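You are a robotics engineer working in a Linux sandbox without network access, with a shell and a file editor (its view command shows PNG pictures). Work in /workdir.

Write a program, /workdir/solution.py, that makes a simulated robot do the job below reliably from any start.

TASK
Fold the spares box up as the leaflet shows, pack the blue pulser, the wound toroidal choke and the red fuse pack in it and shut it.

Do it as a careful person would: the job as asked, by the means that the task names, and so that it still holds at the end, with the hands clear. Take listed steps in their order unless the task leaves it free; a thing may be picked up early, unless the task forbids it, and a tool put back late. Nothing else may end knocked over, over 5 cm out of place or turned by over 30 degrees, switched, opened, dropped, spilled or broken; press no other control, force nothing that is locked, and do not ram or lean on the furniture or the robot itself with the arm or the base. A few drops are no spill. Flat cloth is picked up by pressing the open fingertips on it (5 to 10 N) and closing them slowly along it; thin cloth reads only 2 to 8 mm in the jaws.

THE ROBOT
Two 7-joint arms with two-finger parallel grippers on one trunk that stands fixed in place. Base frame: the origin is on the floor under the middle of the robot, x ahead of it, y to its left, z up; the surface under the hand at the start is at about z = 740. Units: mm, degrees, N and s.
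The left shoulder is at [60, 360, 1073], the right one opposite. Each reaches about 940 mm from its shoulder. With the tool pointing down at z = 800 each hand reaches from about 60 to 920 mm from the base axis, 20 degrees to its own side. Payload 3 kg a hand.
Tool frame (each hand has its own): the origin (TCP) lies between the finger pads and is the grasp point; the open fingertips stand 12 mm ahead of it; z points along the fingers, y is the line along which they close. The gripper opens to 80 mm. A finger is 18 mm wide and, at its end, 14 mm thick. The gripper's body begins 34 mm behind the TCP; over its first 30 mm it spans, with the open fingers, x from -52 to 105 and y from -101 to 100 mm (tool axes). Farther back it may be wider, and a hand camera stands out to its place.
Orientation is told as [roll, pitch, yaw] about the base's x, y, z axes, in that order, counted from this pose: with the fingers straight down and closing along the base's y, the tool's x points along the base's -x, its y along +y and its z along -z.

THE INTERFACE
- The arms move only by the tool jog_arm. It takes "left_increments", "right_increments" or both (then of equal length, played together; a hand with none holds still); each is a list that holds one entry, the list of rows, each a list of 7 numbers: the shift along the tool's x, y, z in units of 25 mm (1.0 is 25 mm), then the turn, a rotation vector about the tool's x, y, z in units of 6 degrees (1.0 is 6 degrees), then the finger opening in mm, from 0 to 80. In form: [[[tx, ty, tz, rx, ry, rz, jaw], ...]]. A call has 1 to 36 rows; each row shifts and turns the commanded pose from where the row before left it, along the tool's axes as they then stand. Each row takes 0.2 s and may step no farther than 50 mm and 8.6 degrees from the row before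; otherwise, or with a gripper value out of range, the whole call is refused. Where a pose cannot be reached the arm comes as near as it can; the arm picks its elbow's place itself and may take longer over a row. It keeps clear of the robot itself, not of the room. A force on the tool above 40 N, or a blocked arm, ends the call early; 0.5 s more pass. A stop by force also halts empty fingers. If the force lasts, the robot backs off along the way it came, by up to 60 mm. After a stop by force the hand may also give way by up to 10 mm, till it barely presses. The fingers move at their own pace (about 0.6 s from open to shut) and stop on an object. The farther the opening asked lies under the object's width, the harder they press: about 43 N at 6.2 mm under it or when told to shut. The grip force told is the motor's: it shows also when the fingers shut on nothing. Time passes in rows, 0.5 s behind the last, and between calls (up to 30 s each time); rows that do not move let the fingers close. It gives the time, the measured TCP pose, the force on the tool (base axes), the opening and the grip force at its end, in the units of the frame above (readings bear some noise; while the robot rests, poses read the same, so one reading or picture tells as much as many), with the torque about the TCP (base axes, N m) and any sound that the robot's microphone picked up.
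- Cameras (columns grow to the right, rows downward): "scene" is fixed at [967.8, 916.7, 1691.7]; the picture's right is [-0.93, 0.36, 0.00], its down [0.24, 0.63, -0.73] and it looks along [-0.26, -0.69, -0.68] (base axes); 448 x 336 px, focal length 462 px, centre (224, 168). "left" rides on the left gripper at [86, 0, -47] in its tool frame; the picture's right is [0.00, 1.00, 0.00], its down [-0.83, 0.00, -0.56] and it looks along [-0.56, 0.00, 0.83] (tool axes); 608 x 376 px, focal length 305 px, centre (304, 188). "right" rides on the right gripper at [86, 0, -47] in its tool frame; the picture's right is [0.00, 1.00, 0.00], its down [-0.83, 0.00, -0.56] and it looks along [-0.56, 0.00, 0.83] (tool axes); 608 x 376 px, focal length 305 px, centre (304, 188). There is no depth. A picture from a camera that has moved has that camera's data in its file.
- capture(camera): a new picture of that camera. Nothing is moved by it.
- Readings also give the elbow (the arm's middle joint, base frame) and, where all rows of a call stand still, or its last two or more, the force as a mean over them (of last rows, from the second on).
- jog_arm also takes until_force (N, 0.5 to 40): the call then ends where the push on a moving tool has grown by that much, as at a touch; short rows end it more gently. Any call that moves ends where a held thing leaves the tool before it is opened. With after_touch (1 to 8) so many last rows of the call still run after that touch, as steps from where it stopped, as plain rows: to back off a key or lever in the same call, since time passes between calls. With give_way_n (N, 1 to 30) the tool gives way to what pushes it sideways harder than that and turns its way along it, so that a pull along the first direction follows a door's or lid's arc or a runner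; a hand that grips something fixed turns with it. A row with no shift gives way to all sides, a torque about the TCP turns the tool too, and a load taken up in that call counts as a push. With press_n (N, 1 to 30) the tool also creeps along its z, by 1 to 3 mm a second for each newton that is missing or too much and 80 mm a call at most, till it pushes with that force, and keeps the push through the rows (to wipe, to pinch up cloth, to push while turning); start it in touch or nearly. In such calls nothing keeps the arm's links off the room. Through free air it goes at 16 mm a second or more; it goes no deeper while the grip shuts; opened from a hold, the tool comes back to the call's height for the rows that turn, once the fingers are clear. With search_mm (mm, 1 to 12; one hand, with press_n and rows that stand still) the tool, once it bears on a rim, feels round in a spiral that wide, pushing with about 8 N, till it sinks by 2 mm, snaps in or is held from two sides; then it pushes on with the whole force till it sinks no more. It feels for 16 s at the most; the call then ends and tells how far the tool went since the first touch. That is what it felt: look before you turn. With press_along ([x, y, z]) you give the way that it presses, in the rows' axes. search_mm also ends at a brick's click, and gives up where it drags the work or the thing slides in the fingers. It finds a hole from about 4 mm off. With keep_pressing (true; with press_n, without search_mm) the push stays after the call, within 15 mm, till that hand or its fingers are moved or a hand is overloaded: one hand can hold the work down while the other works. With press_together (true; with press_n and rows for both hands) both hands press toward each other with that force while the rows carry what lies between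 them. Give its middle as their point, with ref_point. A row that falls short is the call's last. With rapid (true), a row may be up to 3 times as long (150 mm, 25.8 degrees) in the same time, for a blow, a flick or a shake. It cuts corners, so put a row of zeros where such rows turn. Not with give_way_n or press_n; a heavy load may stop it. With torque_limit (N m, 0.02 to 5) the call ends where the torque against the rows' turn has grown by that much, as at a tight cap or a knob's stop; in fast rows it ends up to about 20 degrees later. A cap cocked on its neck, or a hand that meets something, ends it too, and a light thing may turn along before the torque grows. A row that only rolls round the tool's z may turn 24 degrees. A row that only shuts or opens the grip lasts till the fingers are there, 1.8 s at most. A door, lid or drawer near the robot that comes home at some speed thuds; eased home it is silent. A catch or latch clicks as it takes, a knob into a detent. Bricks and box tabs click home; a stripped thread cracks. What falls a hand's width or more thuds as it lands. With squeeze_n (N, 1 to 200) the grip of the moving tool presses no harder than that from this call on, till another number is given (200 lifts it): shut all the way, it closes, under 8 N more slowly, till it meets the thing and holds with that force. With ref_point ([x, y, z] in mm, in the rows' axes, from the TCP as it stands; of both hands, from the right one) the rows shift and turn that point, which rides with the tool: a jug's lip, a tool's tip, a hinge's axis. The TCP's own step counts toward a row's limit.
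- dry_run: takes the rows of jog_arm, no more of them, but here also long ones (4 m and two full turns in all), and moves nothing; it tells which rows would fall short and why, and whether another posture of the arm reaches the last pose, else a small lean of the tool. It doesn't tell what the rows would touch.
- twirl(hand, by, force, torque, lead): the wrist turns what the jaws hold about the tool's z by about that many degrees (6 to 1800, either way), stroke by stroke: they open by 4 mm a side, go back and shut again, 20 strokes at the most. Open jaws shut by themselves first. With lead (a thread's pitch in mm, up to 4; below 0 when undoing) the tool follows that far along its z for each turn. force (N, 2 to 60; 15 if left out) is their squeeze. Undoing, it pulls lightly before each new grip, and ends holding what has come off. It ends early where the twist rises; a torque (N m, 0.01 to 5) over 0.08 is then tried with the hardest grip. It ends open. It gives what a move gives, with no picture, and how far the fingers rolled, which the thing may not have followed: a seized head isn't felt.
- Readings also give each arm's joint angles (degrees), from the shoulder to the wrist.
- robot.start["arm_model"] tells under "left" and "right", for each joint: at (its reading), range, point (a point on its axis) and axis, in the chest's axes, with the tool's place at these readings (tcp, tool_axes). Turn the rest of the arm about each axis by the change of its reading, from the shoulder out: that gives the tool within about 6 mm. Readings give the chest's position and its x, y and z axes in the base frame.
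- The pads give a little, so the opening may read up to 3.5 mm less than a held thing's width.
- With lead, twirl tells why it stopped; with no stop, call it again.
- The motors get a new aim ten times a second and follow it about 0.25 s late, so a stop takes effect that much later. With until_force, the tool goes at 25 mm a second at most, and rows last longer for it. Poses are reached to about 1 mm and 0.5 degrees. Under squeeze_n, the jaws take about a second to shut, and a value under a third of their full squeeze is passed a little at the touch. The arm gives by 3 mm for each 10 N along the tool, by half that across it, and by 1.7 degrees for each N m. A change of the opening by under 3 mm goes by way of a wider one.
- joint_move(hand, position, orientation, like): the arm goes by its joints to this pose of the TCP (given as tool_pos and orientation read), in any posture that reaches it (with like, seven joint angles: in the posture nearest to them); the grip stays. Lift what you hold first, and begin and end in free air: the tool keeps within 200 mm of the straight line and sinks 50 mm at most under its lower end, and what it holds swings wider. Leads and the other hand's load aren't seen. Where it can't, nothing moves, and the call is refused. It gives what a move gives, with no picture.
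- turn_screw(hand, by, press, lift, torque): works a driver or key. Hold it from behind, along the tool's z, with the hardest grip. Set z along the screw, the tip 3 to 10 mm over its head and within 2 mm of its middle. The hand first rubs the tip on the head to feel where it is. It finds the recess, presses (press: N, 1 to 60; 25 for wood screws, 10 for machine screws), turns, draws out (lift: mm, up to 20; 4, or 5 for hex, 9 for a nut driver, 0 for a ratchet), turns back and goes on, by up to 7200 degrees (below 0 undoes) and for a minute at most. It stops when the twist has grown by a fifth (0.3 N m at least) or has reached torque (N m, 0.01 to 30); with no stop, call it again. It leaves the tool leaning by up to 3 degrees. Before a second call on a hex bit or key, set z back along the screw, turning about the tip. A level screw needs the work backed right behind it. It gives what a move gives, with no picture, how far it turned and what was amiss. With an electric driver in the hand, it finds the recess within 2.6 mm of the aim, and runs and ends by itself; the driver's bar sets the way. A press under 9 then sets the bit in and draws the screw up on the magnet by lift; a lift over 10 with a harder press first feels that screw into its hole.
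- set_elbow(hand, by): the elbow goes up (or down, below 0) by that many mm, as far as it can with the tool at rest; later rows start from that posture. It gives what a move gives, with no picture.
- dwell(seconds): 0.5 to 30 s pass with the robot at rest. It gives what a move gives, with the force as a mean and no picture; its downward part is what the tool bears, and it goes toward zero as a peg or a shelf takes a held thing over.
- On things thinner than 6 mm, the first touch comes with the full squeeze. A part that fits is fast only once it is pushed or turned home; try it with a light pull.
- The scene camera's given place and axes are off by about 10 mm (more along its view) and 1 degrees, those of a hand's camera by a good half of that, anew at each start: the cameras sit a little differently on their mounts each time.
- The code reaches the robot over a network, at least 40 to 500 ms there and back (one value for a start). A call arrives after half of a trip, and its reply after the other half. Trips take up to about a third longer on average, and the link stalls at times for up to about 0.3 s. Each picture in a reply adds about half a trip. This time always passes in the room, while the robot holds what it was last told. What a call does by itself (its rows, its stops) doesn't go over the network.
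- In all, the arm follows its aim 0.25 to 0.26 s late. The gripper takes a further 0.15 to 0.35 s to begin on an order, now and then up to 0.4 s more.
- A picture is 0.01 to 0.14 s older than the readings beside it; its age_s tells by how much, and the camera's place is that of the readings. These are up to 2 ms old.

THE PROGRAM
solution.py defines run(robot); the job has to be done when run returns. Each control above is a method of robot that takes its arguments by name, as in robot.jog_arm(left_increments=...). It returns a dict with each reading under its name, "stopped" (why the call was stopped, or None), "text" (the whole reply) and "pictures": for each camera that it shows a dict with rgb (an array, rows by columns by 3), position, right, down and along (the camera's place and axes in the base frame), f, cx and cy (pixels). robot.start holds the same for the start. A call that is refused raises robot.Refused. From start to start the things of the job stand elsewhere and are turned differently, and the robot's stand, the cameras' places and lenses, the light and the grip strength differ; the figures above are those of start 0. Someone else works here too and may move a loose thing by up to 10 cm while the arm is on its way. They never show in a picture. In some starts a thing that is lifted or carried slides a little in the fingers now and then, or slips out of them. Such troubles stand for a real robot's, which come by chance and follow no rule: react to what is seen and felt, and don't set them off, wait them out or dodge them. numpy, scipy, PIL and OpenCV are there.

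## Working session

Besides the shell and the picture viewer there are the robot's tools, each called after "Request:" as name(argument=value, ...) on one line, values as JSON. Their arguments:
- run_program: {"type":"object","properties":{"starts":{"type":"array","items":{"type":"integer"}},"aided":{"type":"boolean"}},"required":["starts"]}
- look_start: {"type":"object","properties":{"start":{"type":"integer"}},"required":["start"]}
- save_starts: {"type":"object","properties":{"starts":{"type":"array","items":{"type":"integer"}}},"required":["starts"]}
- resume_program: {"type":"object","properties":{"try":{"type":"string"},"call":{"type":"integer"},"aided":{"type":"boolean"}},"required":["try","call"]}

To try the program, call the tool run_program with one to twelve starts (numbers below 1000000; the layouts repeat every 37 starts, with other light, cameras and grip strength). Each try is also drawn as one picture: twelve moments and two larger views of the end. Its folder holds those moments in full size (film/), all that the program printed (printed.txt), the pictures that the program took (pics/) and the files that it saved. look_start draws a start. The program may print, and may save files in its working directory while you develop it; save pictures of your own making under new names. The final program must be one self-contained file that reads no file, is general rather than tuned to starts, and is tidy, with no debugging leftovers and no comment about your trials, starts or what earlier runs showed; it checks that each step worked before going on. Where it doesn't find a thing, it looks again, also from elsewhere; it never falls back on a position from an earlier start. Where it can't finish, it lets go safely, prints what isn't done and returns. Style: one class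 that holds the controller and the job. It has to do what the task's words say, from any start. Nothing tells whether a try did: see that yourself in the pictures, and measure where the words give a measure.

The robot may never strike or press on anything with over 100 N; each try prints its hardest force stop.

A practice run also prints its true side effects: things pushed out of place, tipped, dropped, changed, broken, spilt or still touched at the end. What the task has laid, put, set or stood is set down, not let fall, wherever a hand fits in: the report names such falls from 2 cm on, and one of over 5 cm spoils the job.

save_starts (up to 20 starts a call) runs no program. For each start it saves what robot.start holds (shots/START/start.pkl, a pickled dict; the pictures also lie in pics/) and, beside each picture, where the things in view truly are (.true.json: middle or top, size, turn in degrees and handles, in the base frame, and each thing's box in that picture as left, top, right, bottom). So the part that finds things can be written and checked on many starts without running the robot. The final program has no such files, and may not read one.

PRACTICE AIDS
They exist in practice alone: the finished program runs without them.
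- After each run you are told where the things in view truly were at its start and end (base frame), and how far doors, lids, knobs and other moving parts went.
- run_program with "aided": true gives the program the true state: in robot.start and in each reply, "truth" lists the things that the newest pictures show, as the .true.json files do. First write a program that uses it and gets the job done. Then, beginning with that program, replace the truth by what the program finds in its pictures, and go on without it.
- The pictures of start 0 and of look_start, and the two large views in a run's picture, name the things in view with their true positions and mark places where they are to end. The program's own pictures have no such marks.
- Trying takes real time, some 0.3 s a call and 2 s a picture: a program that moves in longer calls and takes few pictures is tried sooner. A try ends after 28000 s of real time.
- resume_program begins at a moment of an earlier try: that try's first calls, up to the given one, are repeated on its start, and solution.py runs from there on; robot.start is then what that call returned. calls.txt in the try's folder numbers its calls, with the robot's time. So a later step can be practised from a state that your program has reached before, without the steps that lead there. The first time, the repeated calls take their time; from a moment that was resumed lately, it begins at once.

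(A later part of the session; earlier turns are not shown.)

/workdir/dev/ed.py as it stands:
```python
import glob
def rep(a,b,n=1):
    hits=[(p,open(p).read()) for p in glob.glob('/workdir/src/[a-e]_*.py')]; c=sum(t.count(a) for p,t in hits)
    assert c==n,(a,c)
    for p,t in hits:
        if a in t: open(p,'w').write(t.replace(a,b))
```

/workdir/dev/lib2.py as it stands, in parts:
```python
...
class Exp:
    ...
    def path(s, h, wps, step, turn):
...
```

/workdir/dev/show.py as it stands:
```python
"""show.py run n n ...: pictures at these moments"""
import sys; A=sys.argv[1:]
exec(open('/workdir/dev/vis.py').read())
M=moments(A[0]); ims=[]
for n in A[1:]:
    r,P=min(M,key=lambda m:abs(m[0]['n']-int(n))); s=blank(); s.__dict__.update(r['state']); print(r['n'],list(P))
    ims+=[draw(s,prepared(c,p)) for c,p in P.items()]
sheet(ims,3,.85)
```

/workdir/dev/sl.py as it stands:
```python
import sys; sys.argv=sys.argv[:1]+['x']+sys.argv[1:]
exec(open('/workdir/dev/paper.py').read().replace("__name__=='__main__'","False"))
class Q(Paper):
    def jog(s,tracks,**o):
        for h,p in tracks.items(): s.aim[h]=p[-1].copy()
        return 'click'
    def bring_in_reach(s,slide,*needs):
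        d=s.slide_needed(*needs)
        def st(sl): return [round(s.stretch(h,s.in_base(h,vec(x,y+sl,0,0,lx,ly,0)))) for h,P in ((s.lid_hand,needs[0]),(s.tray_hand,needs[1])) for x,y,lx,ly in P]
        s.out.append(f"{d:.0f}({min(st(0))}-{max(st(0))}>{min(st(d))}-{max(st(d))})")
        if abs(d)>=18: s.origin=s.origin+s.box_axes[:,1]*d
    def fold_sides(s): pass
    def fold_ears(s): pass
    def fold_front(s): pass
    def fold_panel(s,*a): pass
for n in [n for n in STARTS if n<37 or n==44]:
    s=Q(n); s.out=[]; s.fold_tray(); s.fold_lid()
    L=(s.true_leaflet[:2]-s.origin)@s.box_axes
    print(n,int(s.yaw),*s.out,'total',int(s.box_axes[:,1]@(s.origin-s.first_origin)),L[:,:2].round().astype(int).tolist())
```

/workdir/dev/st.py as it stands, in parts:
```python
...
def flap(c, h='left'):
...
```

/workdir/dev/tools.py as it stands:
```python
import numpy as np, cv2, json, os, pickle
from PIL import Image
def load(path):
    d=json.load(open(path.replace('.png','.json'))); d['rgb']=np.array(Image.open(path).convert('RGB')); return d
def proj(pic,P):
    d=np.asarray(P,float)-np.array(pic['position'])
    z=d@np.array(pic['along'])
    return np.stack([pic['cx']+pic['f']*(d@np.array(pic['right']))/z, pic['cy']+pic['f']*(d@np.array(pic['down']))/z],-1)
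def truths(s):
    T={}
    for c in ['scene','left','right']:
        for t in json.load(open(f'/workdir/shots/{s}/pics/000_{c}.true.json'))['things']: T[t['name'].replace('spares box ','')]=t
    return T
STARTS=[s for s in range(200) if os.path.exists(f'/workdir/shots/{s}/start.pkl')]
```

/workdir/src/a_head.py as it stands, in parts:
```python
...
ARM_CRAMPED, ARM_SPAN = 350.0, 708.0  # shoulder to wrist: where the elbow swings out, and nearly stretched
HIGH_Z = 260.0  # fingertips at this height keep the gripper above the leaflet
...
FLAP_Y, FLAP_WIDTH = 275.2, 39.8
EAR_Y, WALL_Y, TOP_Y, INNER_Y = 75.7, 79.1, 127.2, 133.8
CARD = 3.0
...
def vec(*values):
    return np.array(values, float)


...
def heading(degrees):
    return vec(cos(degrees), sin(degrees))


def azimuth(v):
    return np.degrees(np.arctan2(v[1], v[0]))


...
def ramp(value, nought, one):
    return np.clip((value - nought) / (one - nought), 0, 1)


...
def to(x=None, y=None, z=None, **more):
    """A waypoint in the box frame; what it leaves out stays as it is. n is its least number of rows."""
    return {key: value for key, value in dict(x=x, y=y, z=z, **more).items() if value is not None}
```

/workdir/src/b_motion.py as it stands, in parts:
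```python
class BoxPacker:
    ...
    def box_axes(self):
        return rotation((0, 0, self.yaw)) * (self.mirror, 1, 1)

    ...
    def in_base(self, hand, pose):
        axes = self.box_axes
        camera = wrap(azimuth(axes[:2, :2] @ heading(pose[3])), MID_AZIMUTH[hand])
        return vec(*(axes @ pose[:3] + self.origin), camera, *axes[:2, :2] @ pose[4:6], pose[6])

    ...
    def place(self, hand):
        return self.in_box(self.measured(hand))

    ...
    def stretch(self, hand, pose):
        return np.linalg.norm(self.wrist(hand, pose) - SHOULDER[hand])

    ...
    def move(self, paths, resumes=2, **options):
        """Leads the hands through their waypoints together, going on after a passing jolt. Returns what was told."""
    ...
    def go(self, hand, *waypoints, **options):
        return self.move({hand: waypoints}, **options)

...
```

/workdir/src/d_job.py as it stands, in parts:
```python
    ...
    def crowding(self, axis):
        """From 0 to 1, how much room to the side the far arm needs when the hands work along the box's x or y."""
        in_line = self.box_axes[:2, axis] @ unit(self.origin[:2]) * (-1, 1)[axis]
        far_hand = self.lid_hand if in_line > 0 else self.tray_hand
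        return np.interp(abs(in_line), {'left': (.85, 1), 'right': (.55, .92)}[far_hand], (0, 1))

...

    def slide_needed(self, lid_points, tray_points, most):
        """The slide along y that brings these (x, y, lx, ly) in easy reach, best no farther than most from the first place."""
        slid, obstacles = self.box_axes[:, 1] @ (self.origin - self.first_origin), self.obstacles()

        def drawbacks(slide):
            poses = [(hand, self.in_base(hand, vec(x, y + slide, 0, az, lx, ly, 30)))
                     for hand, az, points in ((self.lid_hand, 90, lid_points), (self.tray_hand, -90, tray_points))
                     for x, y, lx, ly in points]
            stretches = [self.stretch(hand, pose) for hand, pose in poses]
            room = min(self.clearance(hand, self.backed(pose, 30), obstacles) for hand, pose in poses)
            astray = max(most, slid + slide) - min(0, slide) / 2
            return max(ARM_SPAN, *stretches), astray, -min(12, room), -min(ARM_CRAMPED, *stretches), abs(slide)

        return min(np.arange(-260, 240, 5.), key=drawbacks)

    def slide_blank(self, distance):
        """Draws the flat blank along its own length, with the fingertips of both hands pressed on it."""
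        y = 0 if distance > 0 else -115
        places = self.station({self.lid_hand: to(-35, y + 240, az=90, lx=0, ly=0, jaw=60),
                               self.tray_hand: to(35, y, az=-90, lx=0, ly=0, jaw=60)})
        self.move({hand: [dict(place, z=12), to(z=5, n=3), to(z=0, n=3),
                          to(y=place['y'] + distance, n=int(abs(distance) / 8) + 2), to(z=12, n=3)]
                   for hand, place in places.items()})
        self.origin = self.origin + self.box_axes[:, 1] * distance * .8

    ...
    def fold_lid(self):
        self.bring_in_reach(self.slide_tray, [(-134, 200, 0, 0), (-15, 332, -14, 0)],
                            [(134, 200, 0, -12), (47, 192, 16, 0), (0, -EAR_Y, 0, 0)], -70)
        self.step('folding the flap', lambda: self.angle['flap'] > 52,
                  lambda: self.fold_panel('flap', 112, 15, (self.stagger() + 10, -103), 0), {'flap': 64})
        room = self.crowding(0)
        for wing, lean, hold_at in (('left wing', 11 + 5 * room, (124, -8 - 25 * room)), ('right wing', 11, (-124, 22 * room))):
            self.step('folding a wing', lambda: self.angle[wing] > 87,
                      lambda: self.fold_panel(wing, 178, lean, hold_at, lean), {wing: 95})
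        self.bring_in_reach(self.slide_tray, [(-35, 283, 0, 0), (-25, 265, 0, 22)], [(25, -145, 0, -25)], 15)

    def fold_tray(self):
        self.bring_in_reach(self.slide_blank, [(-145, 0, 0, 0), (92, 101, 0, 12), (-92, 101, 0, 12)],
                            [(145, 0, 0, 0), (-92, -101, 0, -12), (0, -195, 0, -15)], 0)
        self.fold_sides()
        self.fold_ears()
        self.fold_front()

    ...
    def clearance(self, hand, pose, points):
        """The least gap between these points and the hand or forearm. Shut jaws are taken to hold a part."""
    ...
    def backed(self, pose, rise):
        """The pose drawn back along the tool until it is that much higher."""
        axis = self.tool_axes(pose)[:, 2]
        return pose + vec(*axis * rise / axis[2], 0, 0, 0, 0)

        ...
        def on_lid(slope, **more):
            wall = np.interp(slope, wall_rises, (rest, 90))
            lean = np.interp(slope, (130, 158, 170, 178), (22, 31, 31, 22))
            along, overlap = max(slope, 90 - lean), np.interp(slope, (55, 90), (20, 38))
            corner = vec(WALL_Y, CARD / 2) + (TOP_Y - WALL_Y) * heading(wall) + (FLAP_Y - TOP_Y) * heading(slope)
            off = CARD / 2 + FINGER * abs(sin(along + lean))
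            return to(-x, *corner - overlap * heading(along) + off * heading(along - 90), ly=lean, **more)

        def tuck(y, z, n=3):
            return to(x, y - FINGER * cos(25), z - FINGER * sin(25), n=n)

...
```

```bash
cd /workdir && python3 - <<'E'
import sys,re; sys.path.insert(0,'dev')
from ed import rep
rep('''        """Folds the back wall: one hand holds a side while the other swings the lid up by its flap."""
''','''        """Folds the back wall: one hand holds a side down while the other swings the lid up by its flap.

        That opens the flap's crease, so the flap is bent over again on the way back.
        """
''')
rep('''        def at(angle, **more):
            lean = max(0, angle - 25) * (.45 - .12 * room)
            tip = vec(WALL_Y, CARD / 2) + (FLAP_Y - WALL_Y) * heading(angle) + 12.5 * heading(90 + lean)
''','''        top, top_lean = 96 - 10 * room, 30 - 14 * room

        def at(angle, lean, **more):
            tip = vec(WALL_Y, CARD / 2) + (FLAP_Y - WALL_Y) * heading(angle) + 19 * heading(90 + lean)
''')
rep('''self.lid_hand, self.tray_hand, self.crowding(0)

        top,''','''self.lid_hand, self.tray_hand, self.crowding(0)
        top,''')
rep("dict(at(0), y=FLAP_Y + 8","dict(at(0, 0), y=FLAP_Y + 8")
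rep("[to(z=14, n=5), at(0, jaw=0, n=6)]","[to(z=21, n=5), at(0, 0, jaw=0, n=6)]")
rep('''            self.go(hand, *(at(a) for a in np.linspace(6, 96 - 10 * room, 19)), to(n=17))
        reached = azimuth(self.place(hand)[1:3] - (WALL_Y, 0))
        self.go(hand, *(at(a) for a in np.linspace(reached - 8, max(0, reached - 58), 9)), to(jaw=70, n=4), to(z=self.free_z, n=3))
''','''            self.go(hand, *(at(a, top_lean * ramp(a, 25, top)) for a in np.linspace(6, top, 19)), to(n=17), resumes=1)
        pose = self.place(hand)
        back = np.linspace((azimuth(pose[1:3] - (WALL_Y, 0)) - 9, -pose[5]), (14, 47), 11)
        self.go(hand, *itertools.starmap(at, back), to(n=12), at(20, 30, n=2), at(26, 12, n=2), to(jaw=60, n=4),
                to(z=self.free_z, n=3))
''')
rep('''        self.go(holder, to(jaw=40, n=3))''','''        self.go(holder, to(z=33, n=2), to(jaw=40, n=3))''')
rep('''dict(tuck(-135, 91), jaw=30))''','''dict(tuck(-135, 70), jaw=30))''')
rep('''        self.go(tucker, tuck(-100, 91), tuck(-87, 89), tuck(-77, 80), tuck(-67, 75))
        for reach in (-58, -52, -46):
            self.go(tucker, tuck(reach, 73))
            self.move({pusher: [on_lid(165, n=5), to(n=2)], tucker: [tuck(reach, 68, 5)]})
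''','''        for reach in (-60, -53, -46):
            self.go(tucker, tuck(reach, 69, 8))
            self.move({pusher: [on_lid(166, n=5), to(n=2)], tucker: [tuck(reach, 66, 5)]})
''')
E
dev/G 089_start20 100 113 150; python3 dev/show.py 089_start20 113 137
```

```text
#100 rise t266 B[-2.6 -74.7 129.6] F[1 0 1] w50 | box=[3 -2]-0t0
#102 fit q0.76 err[-1.9 -0.3 0.1] 
#102 part choke True [0.2 -0.8 0.4] least0.86
#103 station t274 B[39.4 171.3 130.1] F[1 0 1] w60 A[-15.3 312.4 131.2] F[0 0 0] w0 | box=[1 2]-0t0
#104 hold_and_reach t276 A[-15.2 310.6 10.1] F[0 0 0] w0 B[40.2 172.7 2.9] F[0 -6 17] w60 | box=[1 3]-0t0
#105 fold_panel t280 A[-15.4 330.6 3.7] F[1 -1 3] w0 | 
#106 bear_on t282 A[-17.6 324.4 4.2] F[-2 16 0] w0 | box=[3 1]-1t0
#107 lift_edge t284 A[-17.8 313.2 29.7] F[-4 9 3] w0 | FL=42
#108 lift_edge t287 A[-14.9 331.2 4.5] F[0 0 0] w0 | box=[3 5]-1t0 FL=16
#109 fold_panel t294 A[-15.5 318.7 39.1] F[0 0 0] w0 | FL=65
#110 fold_panel t296 A[-14.6 329.9 43.7] F[-1 0 -1] w0 | 
#111 rise t297 B[42.5 175.3 133.3] F[0 0 0] w60 A[-17.4 332.2 129.] F[1 1 0] w0 | 
#113 fit q0.83 err[-0.7 -1.3 0.2] 
113 ['left', 'right']
137 ['left', 'right']
```

View /workdir/pics/a.png

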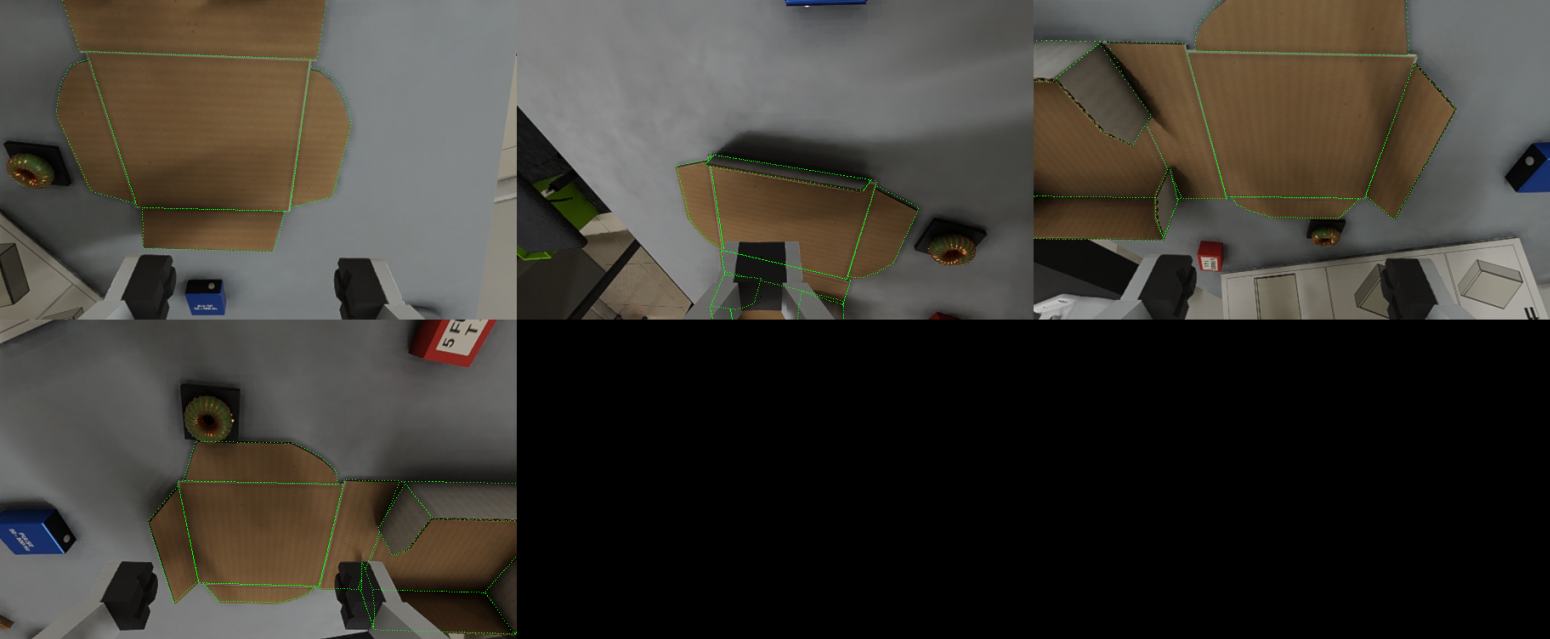

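```bash
cd /workdir && python3 - <<'E'
import sys,re; sys.path.insert(0,'dev')
from ed import rep
p='src/d_job.py'; t=open(p).read()
a=t.index('    def slide_needed('); b=t.index('    def slide_blank(')
t=t[:a]+'''    def slide_needed(self, lid_places, tray_places, most, height):
        """The slide along y that brings these (x, y, az, lx, ly) in easy reach, with room for the hands from that height up.

        It had best end no farther than most from the first place.
        """
        slid, obstacles = self.box_axes[:, 1] @ (self.origin - self.first_origin), self.obstacles()

        def drawbacks(slide):
            poses = [(hand, self.in_base(hand, vec(x, y + slide, 0, *turn, 30)))
                     for hand, places in ((self.lid_hand, lid_places), (self.tray_hand, tray_places)) for x, y, *turn in places]
            stretches = [self.stretch(hand, pose) for hand, pose in poses]
            room = min(10, *(self.clearance(hand, self.backed(pose, height), obstacles) for hand, pose in poses))
            astray = max(most, slid + slide) - min(0, slide) / 2
            return max(ARM_SPAN, *stretches), astray - 2 * room, -min(ARM_CRAMPED, *stretches), abs(slide)

        return min(np.arange(-260, 240, 5.), key=drawbacks)

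'''+t[b:]
open(p,'w').write(t)
rep('''[(-134, 200, 0, 0), (-15, 332, -14, 0)],
                            [(134, 200, 0, -12), (47, 192, 16, 0), (0, -EAR_Y, 0, 0)], -70)''','''[(-134, 200, 180, 0, 0), (-15, 332, 90, -14, 0)],
                            [(134, 200, 0, 0, -12), (47, 192, 0, 16, 0), (0, -EAR_Y, 0, 0, 0)], -70, 0)''')
rep('''[(-35, 283, 0, 0), (-25, 265, 0, 22)], [(25, -145, 0, -25)], 15)''','''[(-35, 283, 180, 0, 0), (-25, 265, 90, 0, 22)], [(25, -145, -90, 0, -25)], 15, 30)''')
rep('''[(-145, 0, 0, 0), (92, 101, 0, 12), (-92, 101, 0, 12)],
                            [(145, 0, 0, 0), (-92, -101, 0, -12), (0, -195, 0, -15)], 0)''','''[(-145, 0, 180, 0, 0), (92, 101, 90, 0, 12), (-92, 101, 90, 0, 12)],
                            [(145, 0, 0, 0, 0), (-92, -101, -90, 0, -12), (0, -195, 0, 0, -15)], 0, HIGH_Z)''')
E
sed -i 's/vec(x,y+sl,0,0,lx,ly,0)/vec(x,y+sl,0,az,lx,ly,0)/; s/for x,y,lx,ly in P/for x,y,az,lx,ly in P/; s/,L\[:,:2\].round().astype(int).tolist())/)/; s/({min(st(0))}-{max(st(0))}>/(/' dev/sl.py; OMP_NUM_THREADS=1 python3 dev/sl.py | paste - -
```

```text
0 -38 0(406-685) -155(423-706) 40(351-609) total -114	1 -91 0(397-687) -90(438-705) -35(337-704) total -125
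2 -43 0(246-577) -70(319-695) 45(351-526) total -25	3 -59 0(372-662) -75(454-706) 25(351-685) total -50
4 -90 0(334-674) -70(386-694) -25(289-704) total -95	5 -66 0(291-651) -70(369-615) 70(311-706) total 0
6 -58 0(330-648) -70(416-671) 65(351-692) total -4	8 -43 0(324-637) -70(408-688) 65(353-630) total -4
9 -36 0(377-656) -125(406-704) 45(354-586) total -79	10 -86 0(337-617) -70(385-631) 45(320-704) total -25
11 -19 0(397-688) -140(398-705) 0(379-511) total -140	12 -55 0(365-636) -75(452-708) 30(353-656) total -45
13 -77 0(315-634) -70(380-628) 50(308-705) total -20	14 -71 0(274-649) -70(346-619) 65(286-707) total -5
15 -110 0(346-691) -70(426-676) -10(299-704) total -70	16 -69 0(254-684) -70(329-641) 40(254-708) total -30
17 -24 0(325-602) -70(326-688) 45(350-478) total -24	18 -48 0(383-708) -190(397-707) 35(352-599) total -155
19 -102 -25(323-707) -110(341-705) -35(287-704) total -170	20 -112 0(313-631) -115(350-573) 120(332-704) total 4
21 -72 0(309-655) -70(382-636) 40(299-705) total -30	22 -65 0(243-572) -70(310-530) 85(269-623) total 15
23 -70 0(303-669) -70(380-644) 30(289-704) total -39	24 -62 0(417-678) -140(470-706) 5(351-657) total -140
25 -80 -5(305-708) -70(379-705) -40(245-708) total -109	26 -80 0(335-641) -70(397-645) 30(313-705) total -40
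27 84 180(293-704) -180(297-706) 150(229-707) total 150	28 -75 0(326-681) -70(399-671) 0(286-707) total -70
29 -15 -15(404-705) -170(403-707) 50(423-509) total -120	30 -77 0(337-639) -70(404-638) 40(323-707) total -30
31 -66 0(228-588) -60(301-543) 75(255-634) total 14	32 -16 0(371-627) -70(369-691) 0(372-474) total -70
33 -67 0(240-566) -70(303-521) 85(263-620) total 14	34 -32 0(371-644) -100(410-707) 30(353-572) total -69
35 68 0(399-681) -65(336-594) 10(348-705) total -64	36 -45 0(379-651) -125(424-708) 40(350-622) total -85
44 -102 0(282-643) -70(345-629) 50(276-705) total -20	
```

```bash
cd /workdir && OMP_NUM_THREADS=1 python3 dev/paper.py "$(cat dev/ALL)" 17,25,35 && dev/mk 's.run()' Logged
```

```text
17 -24 -25 RW:c-1 BWfo:c-3 packw:L-5 packr:c-1 shut:h-6 | bL40/46+6 wR10/6+1 rR0/1+3
25 -80 -109 F:R-3 RW:c-1 BWfo:c-3 packr:L-13 packr:c-1 shut:h-6 | bR0/1+3 wR0/1+3 rL0/65+1
35 68 -70 RW:c-1 BWfo:R-5 BWfo:c-3 packb:L-13 packr:L-8 packr:c-1 shut:h-6 | bR10/7+2 wR10/6+2 rR0/4+6
```

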